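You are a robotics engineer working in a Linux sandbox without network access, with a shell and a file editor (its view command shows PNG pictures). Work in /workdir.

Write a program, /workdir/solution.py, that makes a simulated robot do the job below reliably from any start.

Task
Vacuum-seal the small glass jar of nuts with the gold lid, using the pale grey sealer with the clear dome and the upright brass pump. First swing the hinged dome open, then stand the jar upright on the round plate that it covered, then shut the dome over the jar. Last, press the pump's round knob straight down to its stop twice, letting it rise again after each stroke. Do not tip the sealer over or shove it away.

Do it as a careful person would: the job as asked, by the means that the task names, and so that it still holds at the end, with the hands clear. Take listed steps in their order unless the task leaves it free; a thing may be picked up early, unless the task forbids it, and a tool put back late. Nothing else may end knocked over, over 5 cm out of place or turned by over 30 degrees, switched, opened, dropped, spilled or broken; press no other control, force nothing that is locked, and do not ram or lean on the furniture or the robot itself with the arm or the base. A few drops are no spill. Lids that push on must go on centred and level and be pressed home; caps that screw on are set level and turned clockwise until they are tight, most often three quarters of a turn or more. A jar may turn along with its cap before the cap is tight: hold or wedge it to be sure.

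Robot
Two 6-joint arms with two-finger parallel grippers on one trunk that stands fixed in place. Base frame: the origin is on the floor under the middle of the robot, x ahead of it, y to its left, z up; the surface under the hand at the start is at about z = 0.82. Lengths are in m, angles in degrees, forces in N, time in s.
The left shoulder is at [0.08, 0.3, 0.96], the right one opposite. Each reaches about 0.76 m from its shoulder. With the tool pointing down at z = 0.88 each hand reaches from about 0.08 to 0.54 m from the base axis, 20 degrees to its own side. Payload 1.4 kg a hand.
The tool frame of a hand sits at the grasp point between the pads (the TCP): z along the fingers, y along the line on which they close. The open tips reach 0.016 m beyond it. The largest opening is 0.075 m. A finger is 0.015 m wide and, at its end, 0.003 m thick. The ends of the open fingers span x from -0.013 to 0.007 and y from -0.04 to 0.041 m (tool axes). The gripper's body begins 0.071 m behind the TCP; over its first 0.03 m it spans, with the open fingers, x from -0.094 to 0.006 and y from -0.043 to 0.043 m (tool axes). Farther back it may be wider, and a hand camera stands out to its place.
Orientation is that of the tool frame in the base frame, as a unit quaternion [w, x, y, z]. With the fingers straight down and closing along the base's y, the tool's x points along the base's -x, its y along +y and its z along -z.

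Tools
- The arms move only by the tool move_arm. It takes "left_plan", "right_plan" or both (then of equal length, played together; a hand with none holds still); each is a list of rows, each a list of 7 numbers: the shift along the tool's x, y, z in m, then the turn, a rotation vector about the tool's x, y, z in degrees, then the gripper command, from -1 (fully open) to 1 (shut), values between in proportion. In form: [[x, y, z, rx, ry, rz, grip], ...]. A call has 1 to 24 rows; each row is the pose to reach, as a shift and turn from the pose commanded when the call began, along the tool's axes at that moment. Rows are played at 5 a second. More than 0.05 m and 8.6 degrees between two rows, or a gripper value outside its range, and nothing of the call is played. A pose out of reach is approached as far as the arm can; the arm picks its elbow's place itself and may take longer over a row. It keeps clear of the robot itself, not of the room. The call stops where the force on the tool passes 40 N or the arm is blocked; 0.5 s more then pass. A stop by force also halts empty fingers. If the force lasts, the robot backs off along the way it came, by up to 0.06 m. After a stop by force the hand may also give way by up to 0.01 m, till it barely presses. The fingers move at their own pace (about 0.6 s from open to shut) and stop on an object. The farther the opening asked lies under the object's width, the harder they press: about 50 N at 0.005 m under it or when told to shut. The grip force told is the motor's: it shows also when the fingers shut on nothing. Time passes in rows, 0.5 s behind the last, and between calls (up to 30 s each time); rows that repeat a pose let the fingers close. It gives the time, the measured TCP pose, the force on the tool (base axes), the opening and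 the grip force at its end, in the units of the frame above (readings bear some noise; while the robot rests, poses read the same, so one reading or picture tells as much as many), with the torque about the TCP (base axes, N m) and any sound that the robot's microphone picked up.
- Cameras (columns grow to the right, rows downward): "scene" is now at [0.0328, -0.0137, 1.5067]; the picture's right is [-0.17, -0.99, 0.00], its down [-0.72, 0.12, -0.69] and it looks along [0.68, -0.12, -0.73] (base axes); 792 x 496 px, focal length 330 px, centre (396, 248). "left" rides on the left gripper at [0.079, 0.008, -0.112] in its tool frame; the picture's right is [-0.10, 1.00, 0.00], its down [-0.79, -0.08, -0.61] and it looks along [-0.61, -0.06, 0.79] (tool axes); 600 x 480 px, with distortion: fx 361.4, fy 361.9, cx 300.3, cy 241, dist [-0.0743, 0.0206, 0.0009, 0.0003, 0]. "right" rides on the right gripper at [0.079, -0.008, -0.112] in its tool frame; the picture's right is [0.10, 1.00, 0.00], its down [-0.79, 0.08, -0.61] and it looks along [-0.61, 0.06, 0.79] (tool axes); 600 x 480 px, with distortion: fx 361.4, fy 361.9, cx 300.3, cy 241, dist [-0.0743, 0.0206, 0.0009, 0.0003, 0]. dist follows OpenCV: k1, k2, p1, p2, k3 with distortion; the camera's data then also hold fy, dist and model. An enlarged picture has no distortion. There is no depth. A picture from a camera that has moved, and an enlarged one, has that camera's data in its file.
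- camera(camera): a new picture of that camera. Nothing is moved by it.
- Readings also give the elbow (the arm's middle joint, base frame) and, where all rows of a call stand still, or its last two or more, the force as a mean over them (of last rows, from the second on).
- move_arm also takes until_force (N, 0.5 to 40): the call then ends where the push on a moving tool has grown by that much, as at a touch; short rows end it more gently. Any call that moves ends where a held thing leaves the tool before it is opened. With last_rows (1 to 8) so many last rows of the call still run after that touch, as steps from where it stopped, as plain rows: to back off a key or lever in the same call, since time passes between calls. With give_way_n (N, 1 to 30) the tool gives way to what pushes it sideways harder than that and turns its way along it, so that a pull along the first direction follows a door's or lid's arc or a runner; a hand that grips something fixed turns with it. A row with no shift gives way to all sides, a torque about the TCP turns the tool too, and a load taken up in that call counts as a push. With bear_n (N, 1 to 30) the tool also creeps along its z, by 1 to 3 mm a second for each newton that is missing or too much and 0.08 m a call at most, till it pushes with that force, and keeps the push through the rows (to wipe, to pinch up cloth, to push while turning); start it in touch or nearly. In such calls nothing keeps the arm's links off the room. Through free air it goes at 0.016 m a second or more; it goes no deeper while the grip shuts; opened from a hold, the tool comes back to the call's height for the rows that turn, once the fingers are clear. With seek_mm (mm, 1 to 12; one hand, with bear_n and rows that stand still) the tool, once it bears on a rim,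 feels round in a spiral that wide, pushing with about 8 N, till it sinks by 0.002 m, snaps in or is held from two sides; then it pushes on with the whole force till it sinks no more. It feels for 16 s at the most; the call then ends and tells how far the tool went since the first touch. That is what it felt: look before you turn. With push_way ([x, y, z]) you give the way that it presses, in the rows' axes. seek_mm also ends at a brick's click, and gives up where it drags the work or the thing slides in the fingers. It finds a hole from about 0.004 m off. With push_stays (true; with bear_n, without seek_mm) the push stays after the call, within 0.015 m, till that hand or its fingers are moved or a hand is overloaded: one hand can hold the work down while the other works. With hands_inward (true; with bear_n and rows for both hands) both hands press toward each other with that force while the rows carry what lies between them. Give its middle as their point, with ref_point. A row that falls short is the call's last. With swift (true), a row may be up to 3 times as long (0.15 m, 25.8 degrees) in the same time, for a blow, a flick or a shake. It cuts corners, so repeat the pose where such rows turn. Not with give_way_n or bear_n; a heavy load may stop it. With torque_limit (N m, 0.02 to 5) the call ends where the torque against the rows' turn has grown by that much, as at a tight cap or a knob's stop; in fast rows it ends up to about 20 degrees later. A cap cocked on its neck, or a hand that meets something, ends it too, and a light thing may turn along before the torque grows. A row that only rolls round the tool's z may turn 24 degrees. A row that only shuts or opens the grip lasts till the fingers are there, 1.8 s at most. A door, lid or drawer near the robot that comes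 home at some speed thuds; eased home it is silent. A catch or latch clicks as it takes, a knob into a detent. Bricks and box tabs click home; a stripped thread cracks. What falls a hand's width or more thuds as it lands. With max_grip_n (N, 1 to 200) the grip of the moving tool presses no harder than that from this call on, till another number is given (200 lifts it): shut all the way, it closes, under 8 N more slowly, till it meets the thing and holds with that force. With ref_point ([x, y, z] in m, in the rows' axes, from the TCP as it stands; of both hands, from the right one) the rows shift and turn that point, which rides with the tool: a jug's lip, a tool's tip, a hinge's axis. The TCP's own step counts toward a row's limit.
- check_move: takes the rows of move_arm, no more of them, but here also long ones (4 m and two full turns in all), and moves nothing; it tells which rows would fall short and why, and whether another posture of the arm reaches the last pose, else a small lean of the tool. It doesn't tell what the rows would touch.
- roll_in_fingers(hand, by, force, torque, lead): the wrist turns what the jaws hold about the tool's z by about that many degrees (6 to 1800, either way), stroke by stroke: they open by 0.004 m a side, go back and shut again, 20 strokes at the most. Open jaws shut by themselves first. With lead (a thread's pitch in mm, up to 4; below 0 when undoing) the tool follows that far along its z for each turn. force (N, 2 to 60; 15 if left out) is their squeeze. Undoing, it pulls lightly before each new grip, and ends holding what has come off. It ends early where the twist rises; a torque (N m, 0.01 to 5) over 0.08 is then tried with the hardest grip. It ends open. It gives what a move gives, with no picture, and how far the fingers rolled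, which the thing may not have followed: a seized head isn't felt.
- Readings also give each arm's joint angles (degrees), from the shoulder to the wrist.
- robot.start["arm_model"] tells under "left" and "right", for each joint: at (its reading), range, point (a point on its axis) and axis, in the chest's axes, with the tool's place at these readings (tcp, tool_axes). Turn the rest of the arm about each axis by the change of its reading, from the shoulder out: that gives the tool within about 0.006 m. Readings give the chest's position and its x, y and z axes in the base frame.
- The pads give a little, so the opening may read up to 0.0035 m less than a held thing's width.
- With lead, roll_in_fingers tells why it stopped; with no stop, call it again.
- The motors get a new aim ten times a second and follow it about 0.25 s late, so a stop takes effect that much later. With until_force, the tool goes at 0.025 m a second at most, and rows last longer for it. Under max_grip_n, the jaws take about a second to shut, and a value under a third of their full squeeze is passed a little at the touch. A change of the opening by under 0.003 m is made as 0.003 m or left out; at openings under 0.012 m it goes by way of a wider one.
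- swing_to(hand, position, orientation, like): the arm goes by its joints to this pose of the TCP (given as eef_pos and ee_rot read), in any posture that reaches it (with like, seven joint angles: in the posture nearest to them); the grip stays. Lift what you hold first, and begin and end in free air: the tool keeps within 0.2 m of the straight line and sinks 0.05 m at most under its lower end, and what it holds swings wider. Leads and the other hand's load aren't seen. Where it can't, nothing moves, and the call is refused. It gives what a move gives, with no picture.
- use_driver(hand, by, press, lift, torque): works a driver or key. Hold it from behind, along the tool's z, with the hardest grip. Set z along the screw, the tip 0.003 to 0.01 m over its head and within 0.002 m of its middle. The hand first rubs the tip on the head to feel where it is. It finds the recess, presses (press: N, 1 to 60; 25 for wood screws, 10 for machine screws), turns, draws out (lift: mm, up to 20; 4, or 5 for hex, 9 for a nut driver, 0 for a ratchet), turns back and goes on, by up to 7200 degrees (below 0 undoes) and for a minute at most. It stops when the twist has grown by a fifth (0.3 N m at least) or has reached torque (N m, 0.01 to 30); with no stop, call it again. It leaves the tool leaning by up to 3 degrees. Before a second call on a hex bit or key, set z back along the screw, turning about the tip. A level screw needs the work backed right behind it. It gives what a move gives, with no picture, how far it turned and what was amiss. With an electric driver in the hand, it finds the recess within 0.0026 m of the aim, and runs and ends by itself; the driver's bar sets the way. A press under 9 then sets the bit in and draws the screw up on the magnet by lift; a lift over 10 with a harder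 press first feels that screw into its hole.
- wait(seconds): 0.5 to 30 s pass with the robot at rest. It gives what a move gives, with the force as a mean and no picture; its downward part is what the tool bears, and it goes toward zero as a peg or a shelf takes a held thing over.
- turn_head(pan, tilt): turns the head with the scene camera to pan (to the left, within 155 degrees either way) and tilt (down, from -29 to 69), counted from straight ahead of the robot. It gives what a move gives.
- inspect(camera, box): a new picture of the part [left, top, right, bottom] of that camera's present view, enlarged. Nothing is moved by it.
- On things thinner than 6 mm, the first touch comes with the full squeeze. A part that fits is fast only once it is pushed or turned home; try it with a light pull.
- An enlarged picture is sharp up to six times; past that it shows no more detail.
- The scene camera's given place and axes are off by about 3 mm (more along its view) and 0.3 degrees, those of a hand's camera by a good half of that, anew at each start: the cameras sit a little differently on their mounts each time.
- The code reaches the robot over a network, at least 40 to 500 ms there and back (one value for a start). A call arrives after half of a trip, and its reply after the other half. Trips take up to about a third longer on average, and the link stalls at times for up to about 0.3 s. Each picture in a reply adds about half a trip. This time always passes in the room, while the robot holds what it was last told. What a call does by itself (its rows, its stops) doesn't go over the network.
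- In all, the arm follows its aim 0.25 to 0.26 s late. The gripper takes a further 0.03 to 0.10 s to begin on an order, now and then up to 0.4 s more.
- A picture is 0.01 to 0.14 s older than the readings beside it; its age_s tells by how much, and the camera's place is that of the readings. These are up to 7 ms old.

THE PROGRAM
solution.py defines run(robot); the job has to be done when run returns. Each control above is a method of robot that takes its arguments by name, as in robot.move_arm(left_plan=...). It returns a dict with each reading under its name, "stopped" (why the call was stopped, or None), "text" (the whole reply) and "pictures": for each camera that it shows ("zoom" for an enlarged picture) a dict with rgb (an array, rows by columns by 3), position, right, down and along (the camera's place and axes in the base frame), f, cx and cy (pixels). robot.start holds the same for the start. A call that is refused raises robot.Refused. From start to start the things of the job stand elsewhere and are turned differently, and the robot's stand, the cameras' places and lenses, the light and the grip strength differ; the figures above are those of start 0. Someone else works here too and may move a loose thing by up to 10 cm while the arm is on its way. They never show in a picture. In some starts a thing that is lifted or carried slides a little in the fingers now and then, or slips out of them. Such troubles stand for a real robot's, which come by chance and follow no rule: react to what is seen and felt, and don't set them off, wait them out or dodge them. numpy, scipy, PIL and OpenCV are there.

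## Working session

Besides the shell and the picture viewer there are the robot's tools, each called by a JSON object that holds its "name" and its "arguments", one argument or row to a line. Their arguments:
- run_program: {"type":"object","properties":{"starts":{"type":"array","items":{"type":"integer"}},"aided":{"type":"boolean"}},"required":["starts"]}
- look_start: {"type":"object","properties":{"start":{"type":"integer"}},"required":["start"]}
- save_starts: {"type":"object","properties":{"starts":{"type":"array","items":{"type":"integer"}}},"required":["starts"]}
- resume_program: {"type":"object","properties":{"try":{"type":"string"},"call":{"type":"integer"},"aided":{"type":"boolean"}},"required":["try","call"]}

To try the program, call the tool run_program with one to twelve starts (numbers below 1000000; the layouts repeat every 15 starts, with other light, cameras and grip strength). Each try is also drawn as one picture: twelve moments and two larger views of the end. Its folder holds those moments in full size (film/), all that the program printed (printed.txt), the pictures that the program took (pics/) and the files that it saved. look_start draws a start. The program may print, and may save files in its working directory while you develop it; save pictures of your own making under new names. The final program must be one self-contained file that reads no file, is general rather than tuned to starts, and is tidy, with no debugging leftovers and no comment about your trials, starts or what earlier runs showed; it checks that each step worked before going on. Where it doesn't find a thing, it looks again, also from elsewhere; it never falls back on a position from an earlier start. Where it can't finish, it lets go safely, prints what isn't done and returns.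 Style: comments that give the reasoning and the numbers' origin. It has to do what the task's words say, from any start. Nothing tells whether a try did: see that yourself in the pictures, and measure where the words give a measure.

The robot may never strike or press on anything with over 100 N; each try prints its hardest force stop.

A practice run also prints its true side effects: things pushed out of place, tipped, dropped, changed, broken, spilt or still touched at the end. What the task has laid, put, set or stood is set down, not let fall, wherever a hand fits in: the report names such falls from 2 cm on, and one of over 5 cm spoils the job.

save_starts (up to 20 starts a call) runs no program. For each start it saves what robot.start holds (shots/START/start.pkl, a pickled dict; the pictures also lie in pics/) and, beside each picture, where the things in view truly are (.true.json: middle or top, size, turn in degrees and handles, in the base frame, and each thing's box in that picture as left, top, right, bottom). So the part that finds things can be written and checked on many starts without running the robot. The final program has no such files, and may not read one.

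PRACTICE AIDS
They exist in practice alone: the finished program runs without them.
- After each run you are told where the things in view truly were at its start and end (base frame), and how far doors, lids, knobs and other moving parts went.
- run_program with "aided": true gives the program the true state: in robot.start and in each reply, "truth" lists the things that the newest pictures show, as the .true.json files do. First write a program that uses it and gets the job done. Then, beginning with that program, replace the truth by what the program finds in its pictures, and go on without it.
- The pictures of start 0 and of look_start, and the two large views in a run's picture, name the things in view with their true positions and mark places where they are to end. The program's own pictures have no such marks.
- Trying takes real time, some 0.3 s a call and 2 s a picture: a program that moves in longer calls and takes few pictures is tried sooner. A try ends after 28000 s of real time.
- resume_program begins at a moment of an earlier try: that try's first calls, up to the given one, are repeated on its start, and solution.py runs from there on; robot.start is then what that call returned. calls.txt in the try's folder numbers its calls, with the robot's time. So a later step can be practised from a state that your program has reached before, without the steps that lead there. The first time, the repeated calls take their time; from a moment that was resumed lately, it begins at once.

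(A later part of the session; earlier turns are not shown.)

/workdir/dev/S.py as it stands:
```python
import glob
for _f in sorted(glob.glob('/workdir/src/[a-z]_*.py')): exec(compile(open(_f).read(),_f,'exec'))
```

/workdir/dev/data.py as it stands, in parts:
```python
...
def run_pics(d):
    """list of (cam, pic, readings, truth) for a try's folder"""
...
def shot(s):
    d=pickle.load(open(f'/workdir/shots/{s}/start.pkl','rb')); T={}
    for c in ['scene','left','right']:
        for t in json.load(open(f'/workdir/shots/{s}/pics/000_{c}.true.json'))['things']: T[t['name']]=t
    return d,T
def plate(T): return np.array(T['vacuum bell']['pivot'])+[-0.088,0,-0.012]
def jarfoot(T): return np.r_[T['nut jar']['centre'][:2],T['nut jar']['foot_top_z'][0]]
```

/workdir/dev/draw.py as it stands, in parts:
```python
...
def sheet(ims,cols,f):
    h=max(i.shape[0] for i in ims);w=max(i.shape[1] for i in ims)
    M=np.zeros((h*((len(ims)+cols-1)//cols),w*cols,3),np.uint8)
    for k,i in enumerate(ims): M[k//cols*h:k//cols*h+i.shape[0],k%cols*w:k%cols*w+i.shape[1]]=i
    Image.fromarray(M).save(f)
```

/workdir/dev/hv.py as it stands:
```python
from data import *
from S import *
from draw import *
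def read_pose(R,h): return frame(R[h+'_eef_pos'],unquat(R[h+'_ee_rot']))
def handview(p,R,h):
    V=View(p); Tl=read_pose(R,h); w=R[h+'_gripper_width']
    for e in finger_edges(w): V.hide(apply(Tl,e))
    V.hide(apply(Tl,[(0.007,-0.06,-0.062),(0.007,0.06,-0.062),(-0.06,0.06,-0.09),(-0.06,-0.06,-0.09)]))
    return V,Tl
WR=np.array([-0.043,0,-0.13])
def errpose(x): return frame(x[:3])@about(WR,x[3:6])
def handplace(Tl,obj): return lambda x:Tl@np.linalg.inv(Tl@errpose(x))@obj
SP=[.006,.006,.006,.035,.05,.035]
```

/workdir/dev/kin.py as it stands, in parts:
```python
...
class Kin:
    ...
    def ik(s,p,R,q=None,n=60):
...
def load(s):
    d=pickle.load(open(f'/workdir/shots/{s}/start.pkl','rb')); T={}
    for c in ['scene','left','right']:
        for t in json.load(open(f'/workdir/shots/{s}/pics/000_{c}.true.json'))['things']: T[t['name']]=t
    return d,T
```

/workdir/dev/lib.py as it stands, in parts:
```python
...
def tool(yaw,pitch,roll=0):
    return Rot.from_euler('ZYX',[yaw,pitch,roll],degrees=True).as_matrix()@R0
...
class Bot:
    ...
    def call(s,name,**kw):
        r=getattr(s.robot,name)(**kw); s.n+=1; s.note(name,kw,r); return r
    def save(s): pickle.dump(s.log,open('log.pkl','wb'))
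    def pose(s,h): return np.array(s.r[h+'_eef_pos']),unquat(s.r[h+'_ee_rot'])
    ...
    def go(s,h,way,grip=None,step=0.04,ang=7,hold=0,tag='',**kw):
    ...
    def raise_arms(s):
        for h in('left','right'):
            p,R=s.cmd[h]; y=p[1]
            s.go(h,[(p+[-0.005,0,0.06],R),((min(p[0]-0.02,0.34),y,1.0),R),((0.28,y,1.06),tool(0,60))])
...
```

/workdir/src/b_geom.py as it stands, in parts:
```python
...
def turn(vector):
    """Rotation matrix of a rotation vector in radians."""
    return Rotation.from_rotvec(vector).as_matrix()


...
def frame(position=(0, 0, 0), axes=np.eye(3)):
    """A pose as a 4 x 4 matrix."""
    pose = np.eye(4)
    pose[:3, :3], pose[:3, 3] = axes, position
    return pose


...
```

View /workdir/start0/pics/000_scene.png

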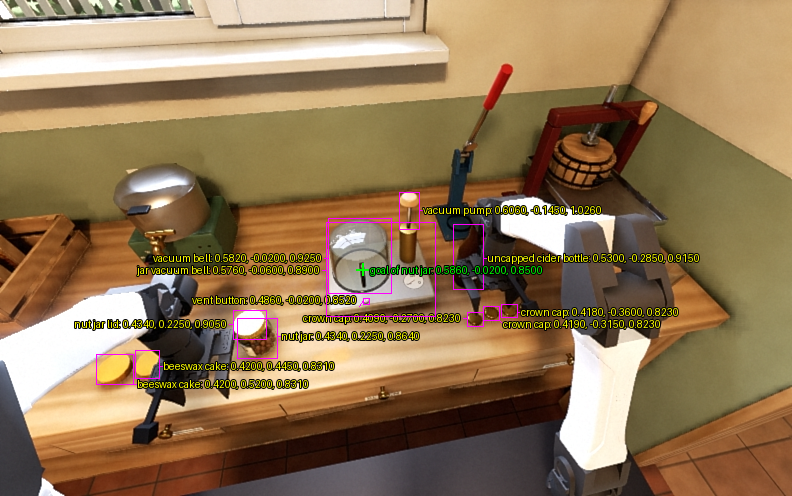

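```bash
cd /workdir; cat dev/e7.py; cat dev/e6.py; cat dev/lay.py; python3 dev/lay.py | head -60; nproc; ls runs/008_start1 runs/008_start1/pics; cat runs/008_start1/calls.txt | head -30
```

```text
def run(robot):
    B=Bot(robot)
    B.status=lambda *a:None
    try:
        B.raise_arms()
        B.call('turn_head',pan=0,tilt=50)
        pic=B.call('camera',camera='scene')['pictures']['scene']
        pv=np.array(B.truth['vacuum bell']['pivot']); pl=pv+[-0.088,0,-0.012]
        jar=np.array(B.truth['nut jar']['centre']); jar[2]=0.865
        B.zoom('scene',pl+[-0.0,-0.04,0.06],pic['f']*0.62,pic)
        B.zoom('scene',jar,132,pic)
        br=lambda p,y:np.degrees(np.arctan2(p[1]-y,p[0]-0.06))
        hd=pl+[-0.101,0,0.065]
        park=((0.28,-0.3,1.06),tool(0,60))
        B.go('right',[((min(0.33,hd[0]-0.11),hd[1]-0.05,1.06),tool(10,50)),(hd+[-0.08,0,0.05],tool(0,40))],hold=1)
        B.call('camera',camera='right')
        B.go('right',[(hd+[-0.04,0,0.01],tool(0,25))],hold=1)
        B.call('camera',camera='right')
        kn=pl+[0.02,-0.125,0.216]; Rk=tool(br(kn,-0.3),12)
        B.go('right',[(hd+[-0.07,0,0.05],tool(0,30)),(hd+[-0.06,-0.06,0.18],tool(10,25)),(kn-Rk[:,2]*0.04+[0,0,0.02],Rk)],hold=1,grip=0.85)
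        B.call('camera',camera='right')
        B.go('right',[(kn+Rk[:,2]*0.01+[0,0,0.025],Rk)],hold=1)
        B.call('camera',camera='right')
        B.go('right',[((0.33,-0.2,1.12),tool(15,40))],grip=-1)
        for h,y in(('right',-0.3),('left',0.3)):
            r=np.hypot(jar[0]-0.06,jar[1]-y); b=br(jar,y)
            R=tool(b,float(np.interp(r,[0.55,0.70],[45,32]))); u=np.array([np.cos(np.radians(b)),np.sin(np.radians(b)),0])
            if r>=0.36:
                far=jar-0.11*u+[0,0,0.09]
                B.go(h,[(far+[-0.02,0,0.08],R),(far,R)],hold=1)
                B.call('camera',camera=h)
                B.go(h,[(jar-0.065*u+[0,0,0.025],R)],hold=1,step=0.02)
                B.call('camera',camera=h)
                B.go(h,[(far+[-0.02,0,0.08],R)])
            B.go(h,[((0.28,y,1.06),tool(0,60))])
        print([ (i,e[2]['stopped']) for i,e in enumerate(B.log) if e[2]['stopped'] or 'reach' in e[2]['text']])
    finally: B.save()
def run(robot):
    B=Bot(robot)
    try:
        B.call('camera',camera='scene')
        k=Kin(START0,'right')
        pv=np.array(B.truth['vacuum bell']['pivot']); pl=pv+[-0.088,0,-0.012]
        br=lambda p,y:np.degrees(np.arctan2(p[1]-y,p[0]-0.06))
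        kn=pl+[0.02,-0.125,0.216]; Rk=tool(br(kn,-0.3),8)
        tip=np.array([0.007,0,-0.008])
        top=kn-Rk@tip
        def reset():
            p,R=B.pose('right'); w=(np.r_[p[:2],max(p[2],top[2])+0.04],R)
            r=B.call('swing_to',hand='right',position=list(top+[0,0,0.04]),orientation=quat(Rk)); B.cmd['right']=(top+[0,0,0.04],Rk)
            B.go('right',[(top+[0,0,0.0],Rk)],grip=0.85,hold=3,step=0.01)
        def cmd(depth,F):
            q,e=k.ik(top-[0,0,depth],Rk)
            p,R,P,A=k.fk(q,True); J=np.cross(A,p+R@tip-P)
            return k.fk(q+(J@[0,0,-F])/KP)
        def look():
            B.call('camera',camera='right'); B.status('right','   later')
        reset(); look()
        down=[cmd(0,F) for F in (2,4,6)]+[cmd(d,7+d/0.065*10) for d in np.linspace(0,0.065,7)]+[cmd(0.065,19)]
        B.go('right',down+[down[-1]]*6+down[::-2]+[(top+[0,0,0.02],Rk)],step=0.049,ang=8.5,tag='holdtest'); look()
        reset(); look()
        B.zoom('scene',pl+[-0.06,-0.125,0],100)
        for i in range(3):
            R=B.cmd['right'][1]
            r=B.call('move_arm',right_plan=[[0,0,0,0,0,0,0.85]]*16,bear_n=18,push_way=list(R.T@[0,0,-1]),push_stays=True); B.status('right','bear'); look()
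            if r['stopped']: break
        B.call('wait',seconds=1); look()
        r=B.call('swing_to',hand='right',position=list(top+[-0.02,0,0.06]),orientation=quat(Rk)); B.cmd['right']=(top+[-0.02,0,0.06],Rk)
        B.go('right',[((0.28,-0.3,1.15),tool(0,30))])
        B.zoom('scene',pl+[-0.06,-0.125,0],100)
    finally: B.save()
import sys; sys.path.insert(0,'dev')
from data import *
import cv2,json
from draw import sheet
ims=[]
for s in range(15):
    d,T=shot(s); things=[]
    for c in ['scene','left','right']: things+=json.load(open(f'/workdir/shots/{s}/pics/000_{c}.true.json'))['things']
    im=np.full((400,470,3),255,np.uint8); sc=520
    P=lambda x,y:(int(235-y*sc),int(400-(x-0.03)*sc))
    pl=plate(T); j=jarfoot(T)
    cv2.rectangle(im,P(pl[0]-0.115,pl[1]+0.09),P(pl[0]+0.095,pl[1]-0.17),(170,170,170),-1)
    cv2.circle(im,P(*pl[:2]),int(0.075*sc),(0,0,0),1); cv2.circle(im,P(pl[0]+0.02,pl[1]-0.125),int(0.022*sc),(200,150,0),-1)
    for t in things:
        if 'size' in t and 'centre' in t: cv2.circle(im,P(*t['centre'][:2]),int(t['size'][0]/2*sc),(255,0,0) if 'jar' in t['name'] else (0,0,0) if t['size'][2]>0.05 else (230,200,0),-1)
    for y,col in((0.3,(0,160,0)),(-0.3,(0,0,255))):
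        o=np.array([0.06,y]); cv2.circle(im,P(*o),4,col,-1)
        for c in(j[:2],pl[:2]):
            u=(c-o)/np.linalg.norm(c-o); n=np.array([-u[1],u[0]])
            pts=[c+0.012*u+0.041*n,c-0.045*u+0.063*n,c-0.08*u+0.063*n,c-0.1*u+0.025*n,c-0.16*u+0.025*n]
            pts+=[c+((p-c)@u)*u-((p-c)@n)*n for p in pts[::-1]]
            cv2.polylines(im,[np.array([P(*p) for p in pts])],False,col,1,cv2.LINE_AA)
        cv2.putText(im,f'{np.linalg.norm(j[:2]-o):.2f} {np.linalg.norm(pl[:2]-o):.2f}',(P(*o)[0]-40,P(*o)[1]-10),0,0.5,col,1)
    cv2.putText(im,str(s),(5,20),0,0.7,(0,0,0),2); ims.append(im)
sheet(ims,4,'tmp/m1.png')
2
runs/008_start1:
calls.txt
film
film.png
log.pkl
pics
printed.txt
solution.py

runs/008_start1/pics:
000_left.json
000_left.png
000_right.json
000_right.png
000_scene.json
000_scene.png
005_scene.json
005_scene.png
006_zoom.json
006_zoom.png
007_zoom.json
007_zoom.png
009_right.json
009_right.png
011_right.json
011_right.png
014_right.json
014_right.png
016_right.json
016_right.png
020_right.json
020_right.png
022_right.json
022_right.png
027_left.json
027_left.png
029_left.json
029_left.png
1 2.4 s move_arm
2 4.7 s move_arm
3 5.9 s turn_head
4 6.0 s camera
5 6.1 s inspect
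6 6.2 s inspect
7 9.0 s move_arm
8 9.1 s camera
9 10.4 s move_arm
10 10.6 s camera
11 13.4 s move_arm
12 13.4 s camera
13 14.6 s move_arm
14 14.9 s camera
15 17.9 s move_arm
16 20.6 s move_arm
17 20.7 s camera
18 22.3 s move_arm
19 22.4 s camera
20 23.8 s move_arm
21 26.1 s move_arm
22 28.3 s move_arm
23 28.4 s camera
24 30.0 s move_arm
25 30.0 s camera
26 31.4 s move_arm
27 32.9 s move_arm
```

View /workdir/tmp/m1.png

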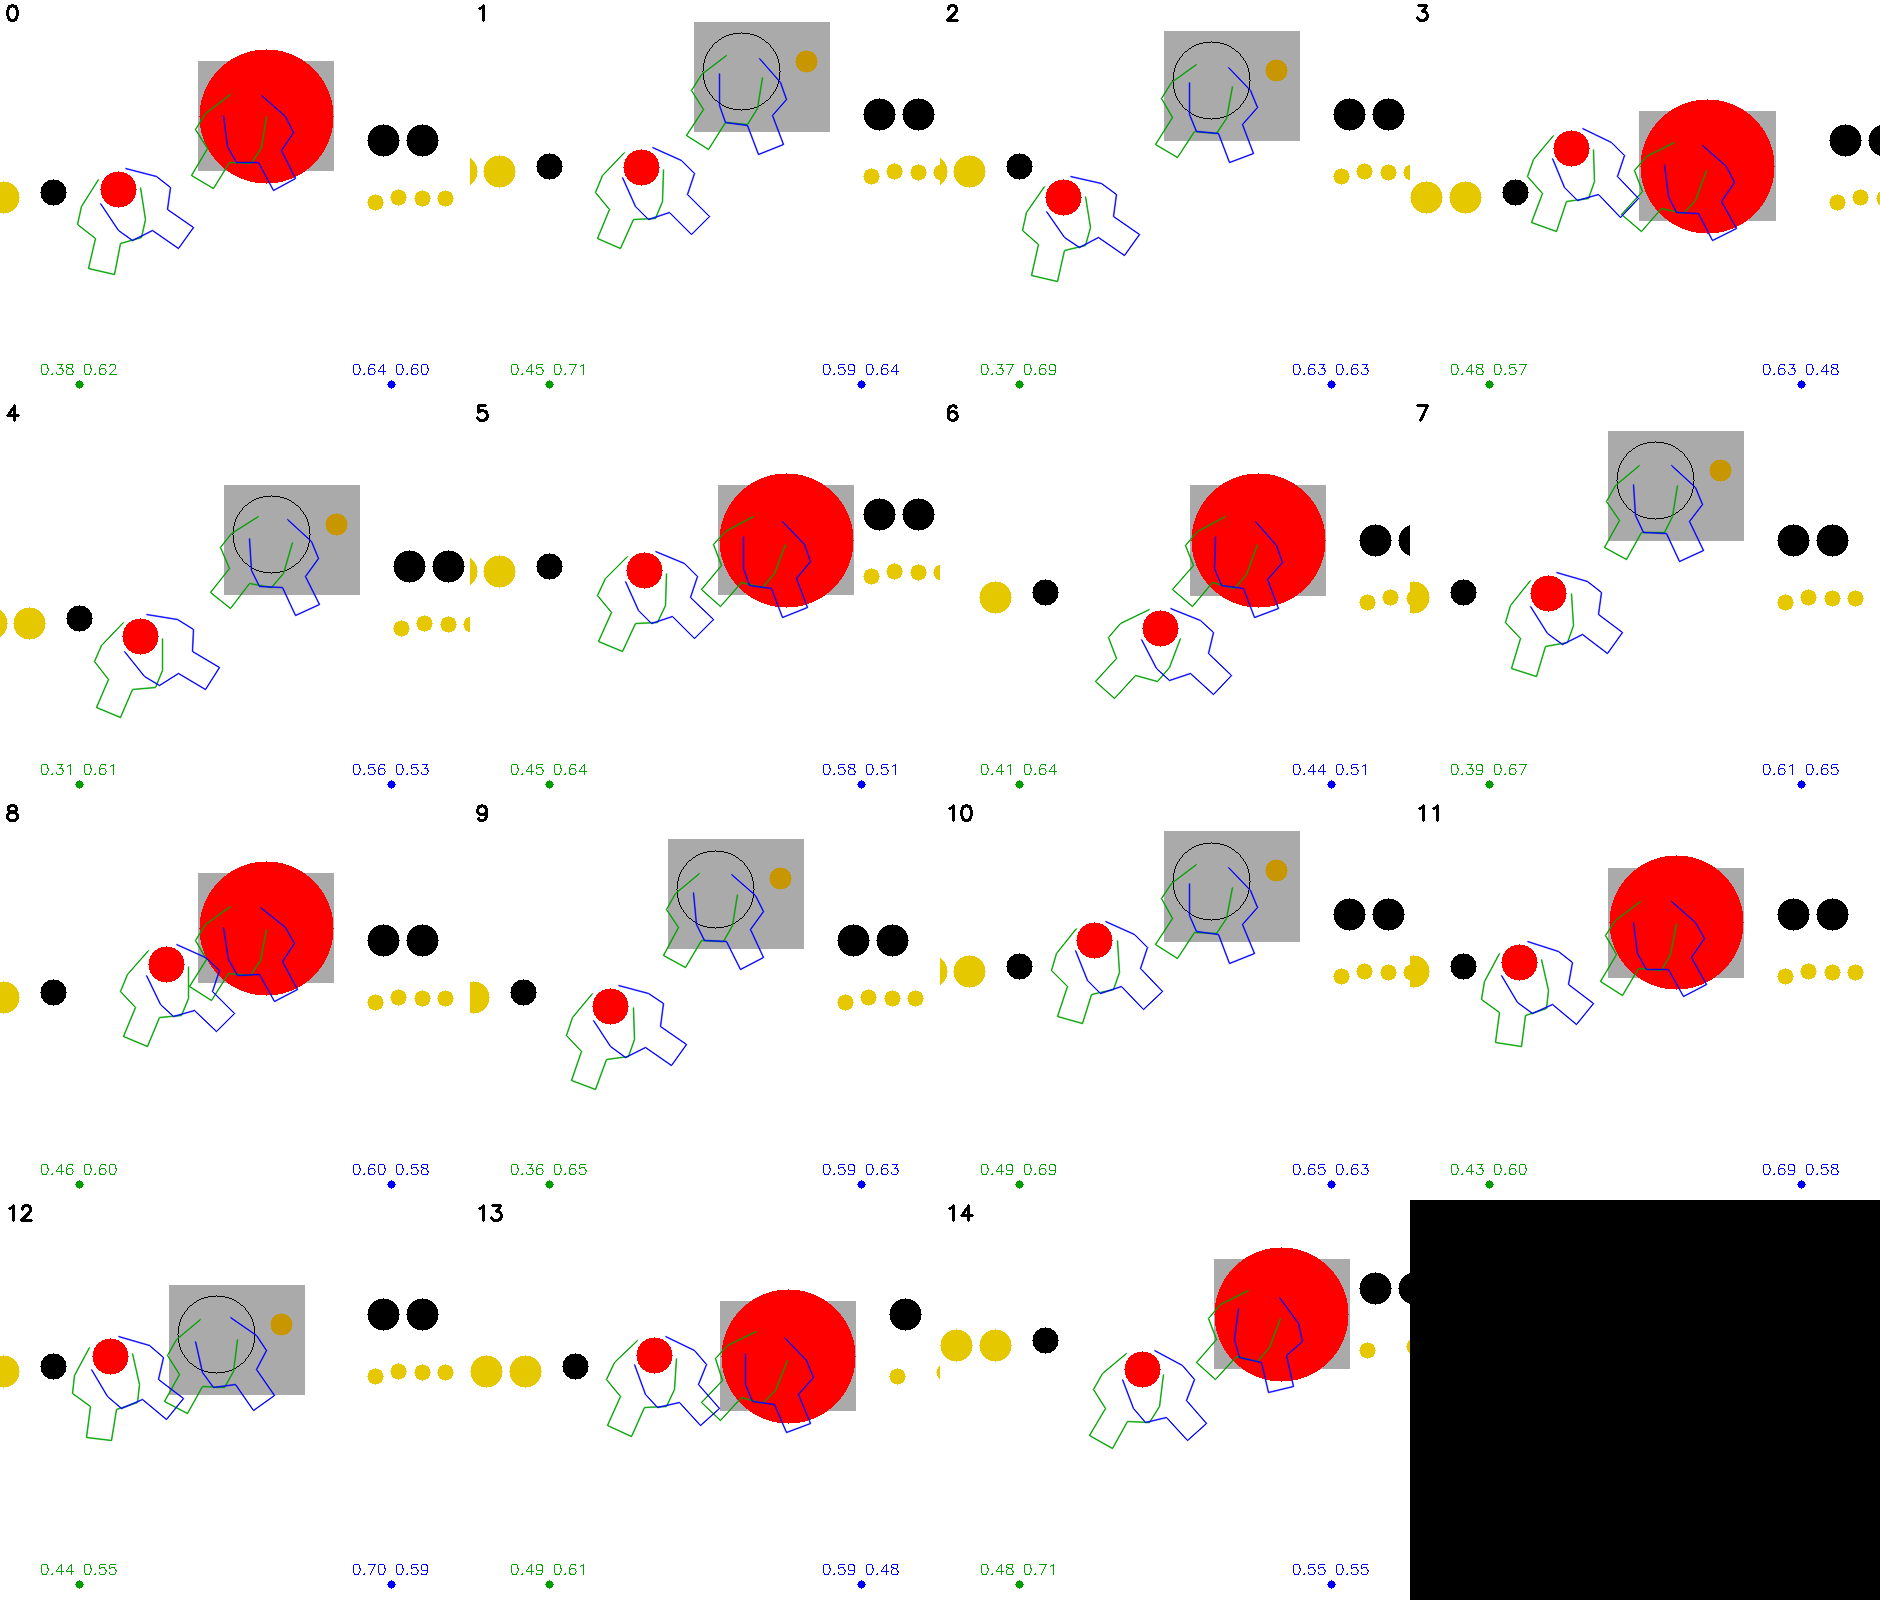

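```bash
cd /workdir; cat dev/mont.py; python3 - <<'E'
import sys; sys.path.insert(0,'dev')
from data import *
from draw import sheet
ims=[]
for s in (1,3,4,6,11,14):
    P=run_pics(f'runs/008_start{s}')
    ims.append(P[3][1]['rgb']); print(P[3][0],{k:v for k,v in P[3][1].items() if k!='rgb'})
sheet(ims,2,'tmp/m2.png')
for s in range(15):
    d,T=shot(s)
    print(s,plate(T),jarfoot(T),{k:T['jar vacuum bell'].get(k) for k in('turn',)} if 'jar vacuum bell' in T else None,[ (n,np.round(t['size'],3).tolist()) for n,t in T.items() if 'size' in t and not any(w in n for w in('jar','vent','vacuum'))])
E
```

```text
import sys
from PIL import Image, ImageDraw
def mont(files,out,cols=2,scale=1.0,rot=False):
    ims=[Image.open(f).convert('RGB') for f in files]
    ims=[i.resize((int(i.width*scale),int(i.height*scale)),Image.LANCZOS) for i in ims]
    w=max(i.width for i in ims);h=max(i.height for i in ims)
    M=Image.new('RGB',(w*cols,h*((len(ims)+cols-1)//cols)))
    for k,i in enumerate(ims):
        ImageDraw.Draw(i).text((3,3),'/'.join(files[k].split('/')[-3:]),fill=(0,255,0))
        M.paste(i,((k%cols)*w,(k//cols)*h))
    M.save(out)
if __name__=='__main__': mont(sys.argv[4:],sys.argv[1],int(sys.argv[2]),float(sys.argv[3]))
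scene {'position': array([0.0309, 0.0001, 1.502 ]), 'right': array([ 0.0008, -1.    ,  0.    ]), 'down': array([-0.7663, -0.0006, -0.6424]), 'along': array([ 0.6424,  0.0005, -0.7663]), 'f': 352.4, 'cx': 396.0, 'cy': 248.0, 'age_s': 0.028, 'file': 'runs/008_start1/pics/005_scene.png'}
scene {'position': array([ 0.031 , -0.0001,  1.5022]), 'right': array([-0.0022, -1.    ,  0.    ]), 'down': array([-0.7662,  0.0017, -0.6426]), 'along': array([ 0.6426, -0.0014, -0.7662]), 'f': 333.5, 'cx': 396.0, 'cy': 248.0, 'age_s': 0.043, 'file': 'runs/008_start3/pics/005_scene.png'}
scene {'position': array([0.0309, 0.    , 1.5021]), 'right': array([ 0.0005, -1.    ,  0.    ]), 'down': array([-0.7665, -0.0004, -0.6422]), 'along': array([ 0.6422,  0.0003, -0.7665]), 'f': 366.5, 'cx': 396.0, 'cy': 248.0, 'age_s': 0.027, 'file': 'runs/008_start4/pics/005_scene.png'}
scene {'position': array([0.0309, 0.    , 1.502 ]), 'right': array([-0.0001, -1.    ,  0.    ]), 'down': array([-0.7676,  0.0001, -0.6409]), 'along': array([ 0.6409,  0.    , -0.7676]), 'f': 304.9, 'cx': 396.0, 'cy': 248.0, 'age_s': 0.048, 'file': 'runs/008_start6/pics/005_scene.png'}
scene {'position': array([0.031 , 0.0001, 1.5021]), 'right': array([ 0.0013, -1.    ,  0.    ]), 'down': array([-0.766 , -0.001 , -0.6428]), 'along': array([ 0.6428,  0.0008, -0.766 ]), 'f': 315.4, 'cx': 396.0, 'cy': 248.0, 'age_s': 0.125, 'file': 'runs/008_start11/pics/005_scene.png'}
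scene {'position': array([0.031 , 0.    , 1.5022]), 'right': array([ 0.0005, -1.    ,  0.    ]), 'down': array([-0.7653, -0.0004, -0.6437]), 'along': array([ 0.6437,  0.0003, -0.7653]), 'f': 313.3, 'cx': 396.0, 'cy': 248.0, 'age_s': 0.112, 'file': 'runs/008_start14/pics/005_scene.png'}
0 [ 0.586 -0.02   0.85 ] [0.434 0.225 0.82 ] {'turn': None} [('crown cap', [0.032, 0.032, 0.006]), ('uncapped cider bottle', [0.064, 0.064, 0.19]), ('candle mould', [0.052, 0.049, 0.09]), ('beeswax cake', [0.063, 0.063, 0.022])]
1 [ 0.661 -0.07   0.85 ] [0.478 0.122 0.82 ] None [('candle mould', [0.052, 0.049, 0.09]), ('crown cap', [0.032, 0.032, 0.006]), ('beeswax cake', [0.063, 0.063, 0.022]), ('uncapped cider bottle', [0.064, 0.064, 0.19])]
2 [ 0.644 -0.07   0.85 ] [0.42  0.214 0.82 ] None [('candle mould', [0.052, 0.049, 0.09]), ('crown cap', [0.032, 0.032, 0.006]), ('beeswax cake', [0.063, 0.063, 0.022]), ('uncapped cider bottle', [0.064, 0.064, 0.19])]
3 [ 0.49 -0.08  0.85] [0.514 0.141 0.82 ] {'turn': None} [('crown cap', [0.032, 0.032, 0.006]), ('beeswax cake', [0.063, 0.063, 0.022]), ('candle mould', [0.052, 0.049, 0.09]), ('uncapped cider bottle', [0.064, 0.064, 0.19])]
4 [ 0.54 -0.07  0.85] [0.345 0.181 0.82 ] None [('candle mould', [0.052, 0.049, 0.09]), ('crown cap', [0.032, 0.032, 0.006]), ('beeswax cake', [0.063, 0.063, 0.022]), ('uncapped cider bottle', [0.064, 0.064, 0.19])]
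5 [ 0.54  -0.116  0.85 ] [0.471 0.116 0.82 ] {'turn': None} [('candle mould', [0.052, 0.049, 0.09]), ('crown cap', [0.032, 0.032, 0.006]), ('beeswax cake', [0.063, 0.063, 0.022]), ('uncapped cider bottle', [0.064, 0.064, 0.19])]
6 [ 0.539 -0.12   0.85 ] [0.36  0.027 0.82 ] {'turn': None} [('crown cap', [0.032, 0.032, 0.006]), ('beeswax cake', [0.063, 0.063, 0.022]), ('candle mould', [0.052, 0.049, 0.09]), ('uncapped cider bottle', [0.064, 0.064, 0.19])]
7 [ 0.644 -0.02   0.85 ] [0.428 0.185 0.82 ] None [('crown cap', [0.032, 0.032, 0.006]), ('uncapped cider bottle', [0.064, 0.064, 0.19]), ('candle mould', [0.052, 0.049, 0.09]), ('beeswax cake', [0.063, 0.063, 0.022]), ('apple pulp cake', [0.103, 0.103, 0.05])]
8 [ 0.563 -0.02   0.85 ] [0.483 0.132 0.82 ] {'turn': None} [('crown cap', [0.032, 0.032, 0.006]), ('uncapped cider bottle', [0.064, 0.064, 0.19]), ('candle mould', [0.052, 0.049, 0.09]), ('beeswax cake', [0.063, 0.063, 0.022])]
9 [ 0.628 -0.02   0.85 ] [0.402 0.181 0.82 ] None [('crown cap', [0.032, 0.032, 0.006]), ('uncapped cider bottle', [0.064, 0.064, 0.19]), ('candle mould', [0.052, 0.049, 0.09]), ('beeswax cake', [0.063, 0.063, 0.022]), ('apple pulp cake', [0.103, 0.103, 0.05])]
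10 [ 0.643 -0.07   0.85 ] [0.529 0.154 0.82 ] None [('candle mould', [0.052, 0.049, 0.09]), ('crown cap', [0.032, 0.032, 0.006]), ('beeswax cake', [0.063, 0.063, 0.022]), ('uncapped cider bottle', [0.064, 0.064, 0.19])]
11 [ 0.573 -0.02   0.85 ] [0.487 0.241 0.82 ] {'turn': None} [('crown cap', [0.032, 0.032, 0.006]), ('candle mould', [0.052, 0.049, 0.09]), ('beeswax cake', [0.063, 0.063, 0.022]), ('uncapped cider bottle', [0.064, 0.064, 0.19]), ('apple pulp cake', [0.103, 0.103, 0.05])]
12 [0.54  0.036 0.85 ] [0.498 0.24  0.82 ] None [('crown cap', [0.032, 0.032, 0.006]), ('candle mould', [0.052, 0.049, 0.09]), ('beeswax cake', [0.063, 0.063, 0.022]), ('uncapped cider bottle', [0.064, 0.064, 0.19]), ('apple pulp cake', [0.103, 0.103, 0.05])]
13 [ 0.509 -0.12   0.85 ] [0.501 0.098 0.82 ] {'turn': None} [('candle mould', [0.052, 0.049, 0.09]), ('beeswax cake', [0.063, 0.063, 0.022]), ('crown cap', [0.032, 0.032, 0.006]), ('uncapped cider bottle', [0.064, 0.064, 0.19])]
14 [ 0.59  -0.165  0.85 ] [0.473 0.063 0.82 ] {'turn': None} [('beeswax cake', [0.063, 0.063, 0.022]), ('candle mould', [0.052, 0.049, 0.09]), ('crown cap', [0.032, 0.032, 0.006]), ('uncapped cider bottle', [0.064, 0.064, 0.19])]
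```

View /workdir/tmp/m2.png

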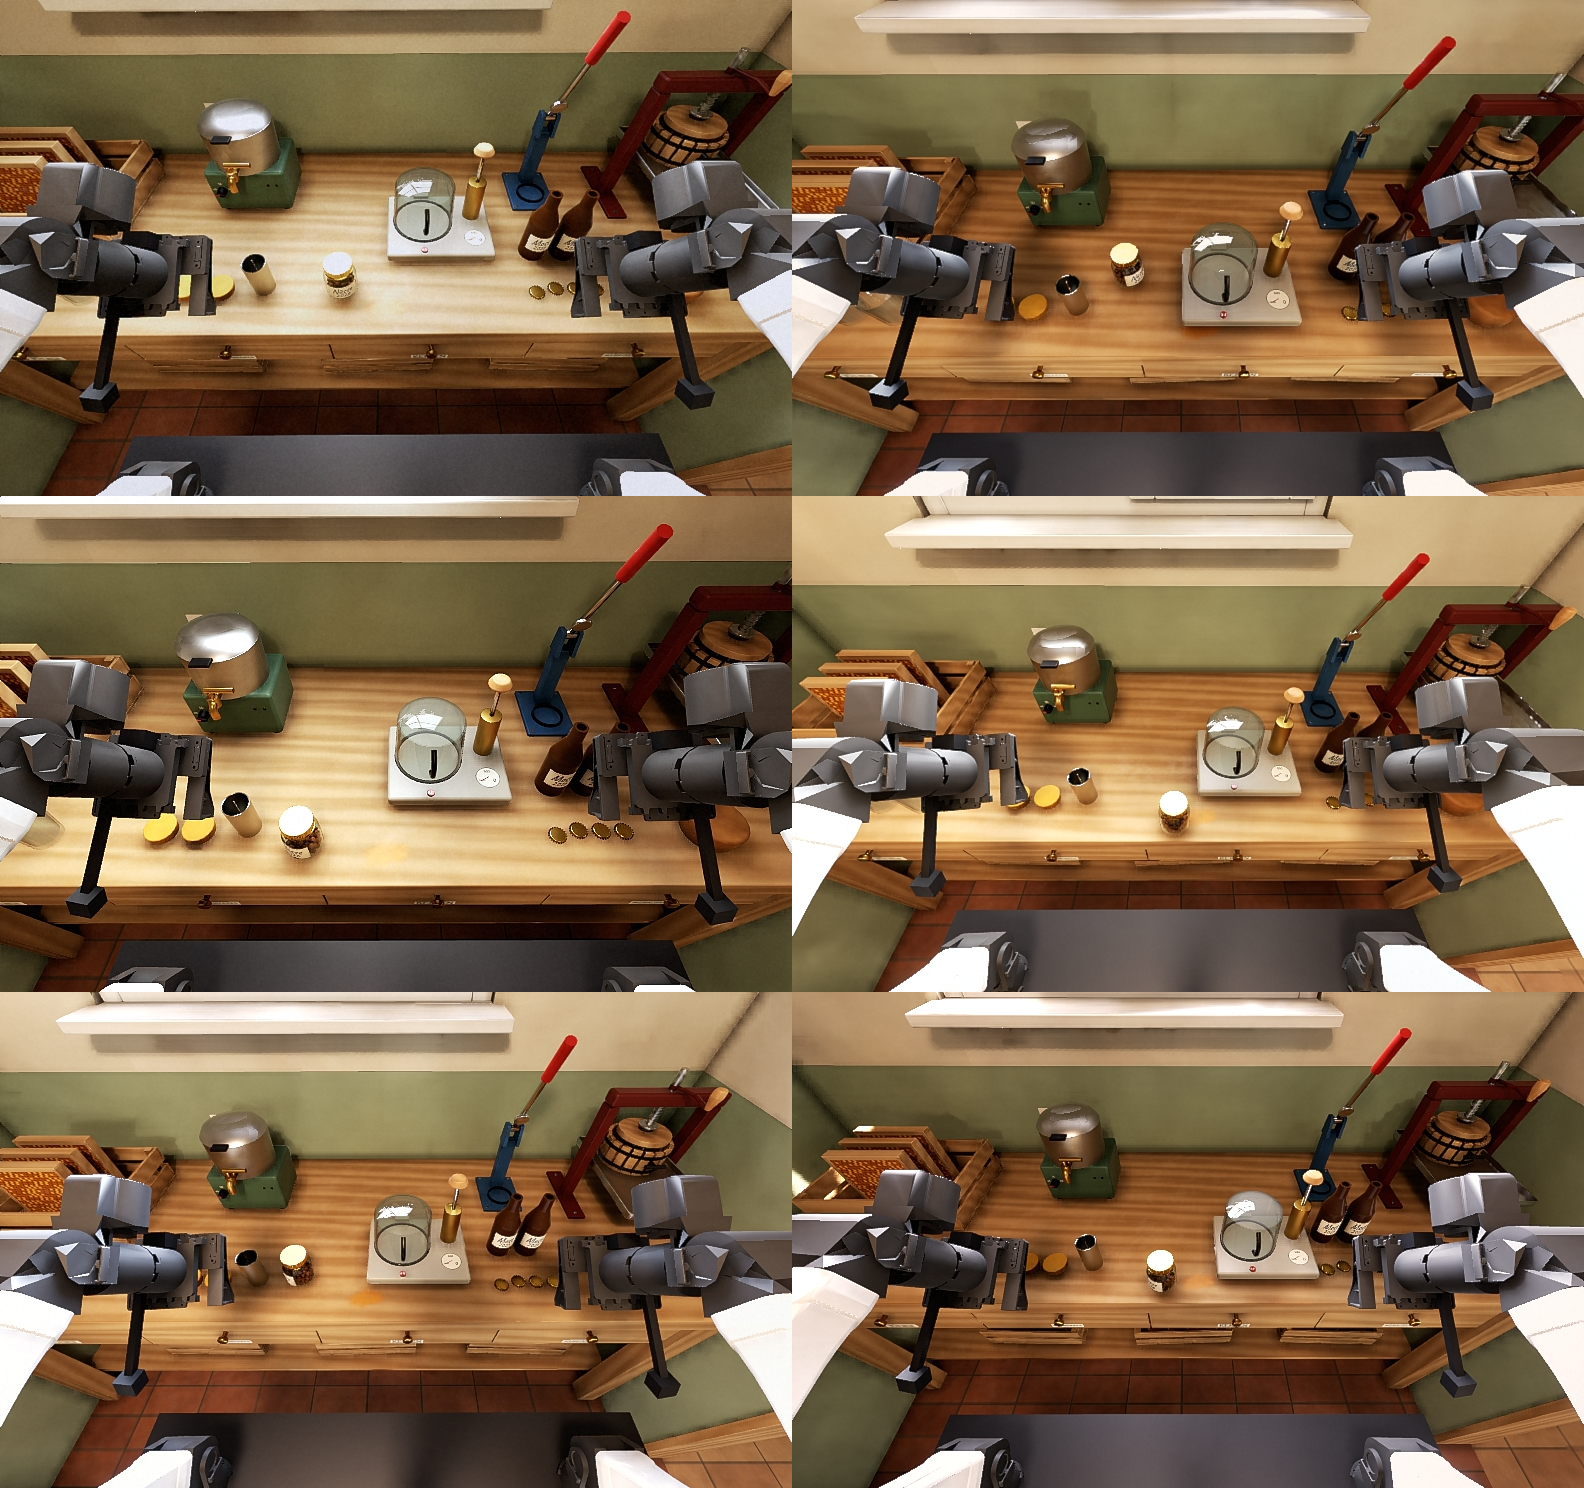

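```bash
cd /workdir; cat > dev/k1.py <<'E'
import sys; sys.path.insert(0,'dev')
from hv import *
from kin import Kin
for s in (1,3,6):
    L=pickle.load(open(f'runs/008_start{s}/log.pkl','rb')); st=L[0][2]
    h='right'; K=Kin(st,h); cmd=read_pose(st,h); q=K.at.copy(); qc=q.copy()
    print('start',s)
    for n,k,e in L[1:]:
        if n=='move_arm' and h+'_plan' in k:
            Q=[]
            for r in k[h+'_plan']:
                T=cmd@frame(r[:3],turn(np.radians(r[3:6]))); qc,_=K.ik(T[:3,3],T[:3,:3],qc); Q.append(qc)
            cmd=T
            R=read_pose(e,h); q1,_=K.ik(R[:3,3],R[:3,:3],qc)
            Q=np.array([q]+Q); d=Q[-1]-Q[max(0,len(Q)-4)]
            print('dir',np.degrees(d).round(0),'lag',np.degrees(qc-q1).round(2),'mm',((cmd-R)[:3,3]*1000).round(1),'F',e[h+'_wrist_force'])
            q=q1
E
python3 dev/k1.py; python3 -c "
import pickle
L=pickle.load(open('runs/008_start1/log.pkl','rb')); print(L[7][2]['text']); print(L[8][2]['text']); print([k for k in L[8][2]]); print(L[8][2]['pictures'])"
```

```text
start 1
dir [  0. -22.  10.  -6.   0.   0.] lag [-0.19 -0.34  0.53 -0.54 -0.04  0.05] mm [ 0.3 -0.6 -1. ] F [4.1, -0.1, 4.6]
dir [ -1.  13.  -4. -12.   3.   1.] lag [-0.66  0.57 -0.7  -0.11  0.02  0.14] mm [ 5.5 -2.8  0.4] F [-4.0, -4.1, -3.6]
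dir [ -0.   5.   8. -24.   3.  -6.] lag [-0.48  0.6   0.62 -0.76  0.11 -0.64] mm [ 0.8 -5.5 -7. ] F [-0.1, 0.2, 1.1]
dir [-7. 11. -9. -9. -6. -2.] lag [ 0.08  0.52 -0.79 -0.19 -0.05 -0.07] mm [2.9 1.4 2.2] F [-3.4, -1.0, -0.2]
dir [  0.  12. -17.   4.  -0.  -0.] lag [ 0.12  0.63 -0.87  1.07  0.06 -0.02] mm [ 0.9  1.3 -3.8] F [-6.8, -1.4, -1.7]
dir [  7. -13.   0.  22.   4.   4.] lag [ 0.1  -0.33  0.53  0.18 -0.07  0.02] mm [-2.3 -0.2 -2.5] F [1.8, 1.3, 2.1]
dir [ -1.   4.   7. -11.  -1.  -1.] lag [-0.62  0.4  -0.21  0.61 -0.76 -0.6 ] mm [ 1.7 -3.3 -3.4] F [1.7, 2.0, 2.4]
dir [ 0.  7. -3. -4.  0.  0.] lag [-0.31  0.96 -1.59  0.51 -0.41 -0.37] mm [5.3 2.5 0.7] F [-3.4, -3.1, 0.1]
dir [  2. -13.  -8.  21.   1.   1.] lag [ 0.35  0.41 -2.18  1.16  0.34  0.41] mm [1.  4.3 9.1] F [1.1, 1.0, -1.7]
dir [-26.  -6.  -1.  13.  -5. -10.] lag [-0.11 -0.16 -0.67  0.48 -0.44 -0.23] mm [-0.6  0.7  3.6] F [0.3, 1.5, -2.4]
start 3
dir [  0. -22.  10.  -6.   0.   0.] lag [-0.27 -0.14  0.07 -0.27 -0.18  0.01] mm [ 0.7 -0.5  0.5] F [-0.1, -1.1, -1.5]
dir [  5.   9.  10. -19.  11.   9.] lag [ 0.03  0.24  1.03 -1.01  0.35 -0.11] mm [-0.1 -1.5 -5.3] F [0.1, -0.6, 1.6]
dir [ -1.   5.  11. -28.   5.  -9.] lag [-0.15  0.18  1.05 -1.24  0.58 -0.6 ] mm [-0.1 -4.4 -3.7] F [-1.2, 0.5, 2.2]
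dir [-11.   9.  -1. -14. -11.  -3.] lag [ 0.06 -0.03 -0.05 -0.65 -0.09 -0.03] mm [0.9 0.9 3.2] F [-2.9, -0.4, -1.9]
dir [ 0. 11. -8. -4. -0. -0.] lag [ 0.05  0.21 -0.31 -0.47 -0.1  -0.01] mm [1.8 1.1 2.8] F [-3.5, -0.2, -0.6]
dir [  8.  -8. -12.  37.   4.   5.] lag [ 0.03 -0.17 -0.47  0.14  0.03  0.05] mm [-0.3  0.   3.6] F [1.2, 1.3, -1.1]
dir [ -1.   4.   7. -11.  -1.  -1.] lag [ 0.06  0.2   0.72 -0.36  0.02 -0.32] mm [-1.6 -1.2 -5.8] F [1.9, 2.1, 1.7]
dir [-0.  7. -4. -4. -0. -0.] lag [-0.02  0.58 -0.54 -0.4  -0.08 -0.31] mm [ 2.5  2.1 -0.7] F [-3.9, -3.1, 0.0]
dir [  2. -14.  -6.  20.   1.   1.] lag [ 0.37 -1.35  0.52 -0.17  0.66  0.18] mm [-3.  -0.9  8.3] F [-1.3, -3.4, -3.4]
dir [-24.  -6.  -1.  13.  -5. -10.] lag [-0.64 -0.43  0.12 -0.03 -0.75 -0.43] mm [-0.9 -0.6  0.9] F [1.2, 0.8, -1.9]
start 6
dir [  0. -22.  11.  -7.   1.   1.] lag [ 0.3  -0.07  0.26 -0.06  0.29  0.35] mm [-0.5  0.6 -1.1] F [0.6, -0.1, 2.5]
dir [  7.   7.  12. -21.  12.   9.] lag [ 0.25  0.55  0.28 -0.42  0.49  0.43] mm [ 0.   0.6 -3.5] F [3.0, 3.0, 2.7]
dir [ -1.   6.  10. -28.   3.  -7.] lag [ 0.14  0.92  0.34 -0.68  0.51 -0.06] mm [-0.5 -1.  -5.5] F [-0.2, 1.5, 2.1]
dir [ -9.  12.  -3. -15.  -6.  -2.] lag [-1.07  0.09 -0.37 -0.63 -1.02 -0.54] mm [ 2.8 -5.8  4.9] F [-3.7, 0.7, -0.7]
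dir [ -1.  11. -10.  -2.  -1.  -1.] lag [-0.54  0.31 -0.19 -1.03 -0.48 -0.57] mm [ 3.2 -3.5  2.9] F [-4.7, 0.1, -1.7]
dir [10. -8. -7. 28.  4.  5.] lag [-1.23  0.21 -0.72  0.13 -0.93 -0.37] mm [ 2.4 -3.1  3.3] F [1.0, -1.4, -2.2]
dir [ -2.   4.  10. -13.  -2.  -2.] lag [-0.15  0.66  0.27 -0.42 -0.47 -0.41] mm [ 0.   0.2 -4.4] F [-0.6, 0.5, 1.8]
dir [-0.  9.  0. -9. -0. -0.] lag [-0.12  0.32  0.29 -0.7  -0.27 -0.28] mm [ 0.5  0.1 -2.1] F [-1.4, -0.5, 0.6]
dir [  3. -14. -15.  28.   2.   2.] lag [-0.85 -0.17 -0.73  0.34 -0.37 -0.36] mm [ 3.5 -2.   5. ] F [0.4, -3.3, -3.8]
dir [-24.   3.  -6.   8.  -2.  -6.] lag [ 0.1  -0.65  0.64  0.03 -0.23 -0.07] mm [-2.8  1.  -1.3] F [-1.9, 0.8, -5.0]
time: 9.0
left_eef_pos: [0.2816, 0.2995, 1.0618]
left_ee_rot: [0.256, 0.001, 0.967, -0.002]
left_wrist_force: [0.2, -0.2, 1.5]
left_wrist_torque: [0.0, 0.08, -0.04]
left_gripper_width: 0.0749
left_finger_force: 0.1
left_joint angles: [0.0, -25.4, 0.0, 107.3, 68.4, 89.7, -0.1]
left_elbow: [-0.033, 0.3003, 1.1981]
right_eef_pos: [0.4745, -0.0672, 0.9646]
right_ee_rot: [0.421, -0.007, 0.907, 0.001]
right_wrist_force: [-4.0, -4.1, -3.6]
right_wrist_torque: [0.05, 0.02, 0.12]
right_gripper_width: 0.0749
right_finger_force: 0.1
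right_joint angles: [36.3, 16.4, 0.0, 99.8, 20.0, 116.4, 24.6]
right_elbow: [0.136, -0.2439, 1.213]
right joints allow a turn about the tool's z of: [90.0, -150.0]
chest position: [-0.0001, 0.0001, 0.9599]
chest axes: [[1.0, 0.0, 0.0], [0.0, 1.0, 0.0], [0.0, 0.0, 1.0]]
head pan, tilt: [0.0, 50.0]
taken
['stopped', 'text', 'taken', 'truth', 'pictures']
{'right': {'position': array([ 0.3386, -0.0765,  0.9762]), 'right': array([-0.0751,  0.9942, -0.0778]), 'down': array([0.0388, 0.081 , 0.996 ]), 'along': array([ 0.9965,  0.0718, -0.0447]), 'f': 361.4, 'cx': 300.3, 'cy': 241.0, 'fy': 361.9, 'dist': array([-0.0743,  0.0206,  0.0009,  0.0003,  0.    ]), 'model': 'radial', 'age_s': 0.044}}
```

```bash
cd /workdir; cat > dev/e8.py <<'E'
def run(robot):
    B=Bot(robot)
    B.status=lambda *a:None
    try:
        B.raise_arms()
        h='right'; K=Kin(robot.start,h)
        R=tool(45,40); u=np.array([1,1,0])/2**.5; n=np.array([-1,1,0])/2**.5; z=np.array([0,0,1.])
        p0=np.array([0.06,-0.3,1.05])+0.5*u
        def show(tag):
            p,Rr=B.pose(h); q,_=K.ik(p,Rr); qc,_=K.ik(*B.cmd[h])
            print(tag,((np.array([u,n,z])@(p-p0))*1000).round(1),np.degrees(qc-q).round(2))
        B.go(h,[(p0,R)],hold=1); show('arrive')
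        for i in range(2): B.call('wait',seconds=1); show('wait')
        for ax,nm in((n,'lat'),(z,'z')):
            for d in (1.5,3,4.5,6,7.5,6,4.5,3,1.5,0,-1.5,-3,-4.5,-3,-1.5,0,0):
                B.go(h,[(p0+ax*d/1000,R)],hold=1); show(f'{nm} {d:5}')
        for d in (20,40,60):
            B.go(h,[(p0+u*d/1000,R)],hold=1,step=0.008); show(f'fwd {d:5}')
    finally: B.save()
E
cat dev/lib.py dev/e8.py > solution.py
```

```text
(no output)
```

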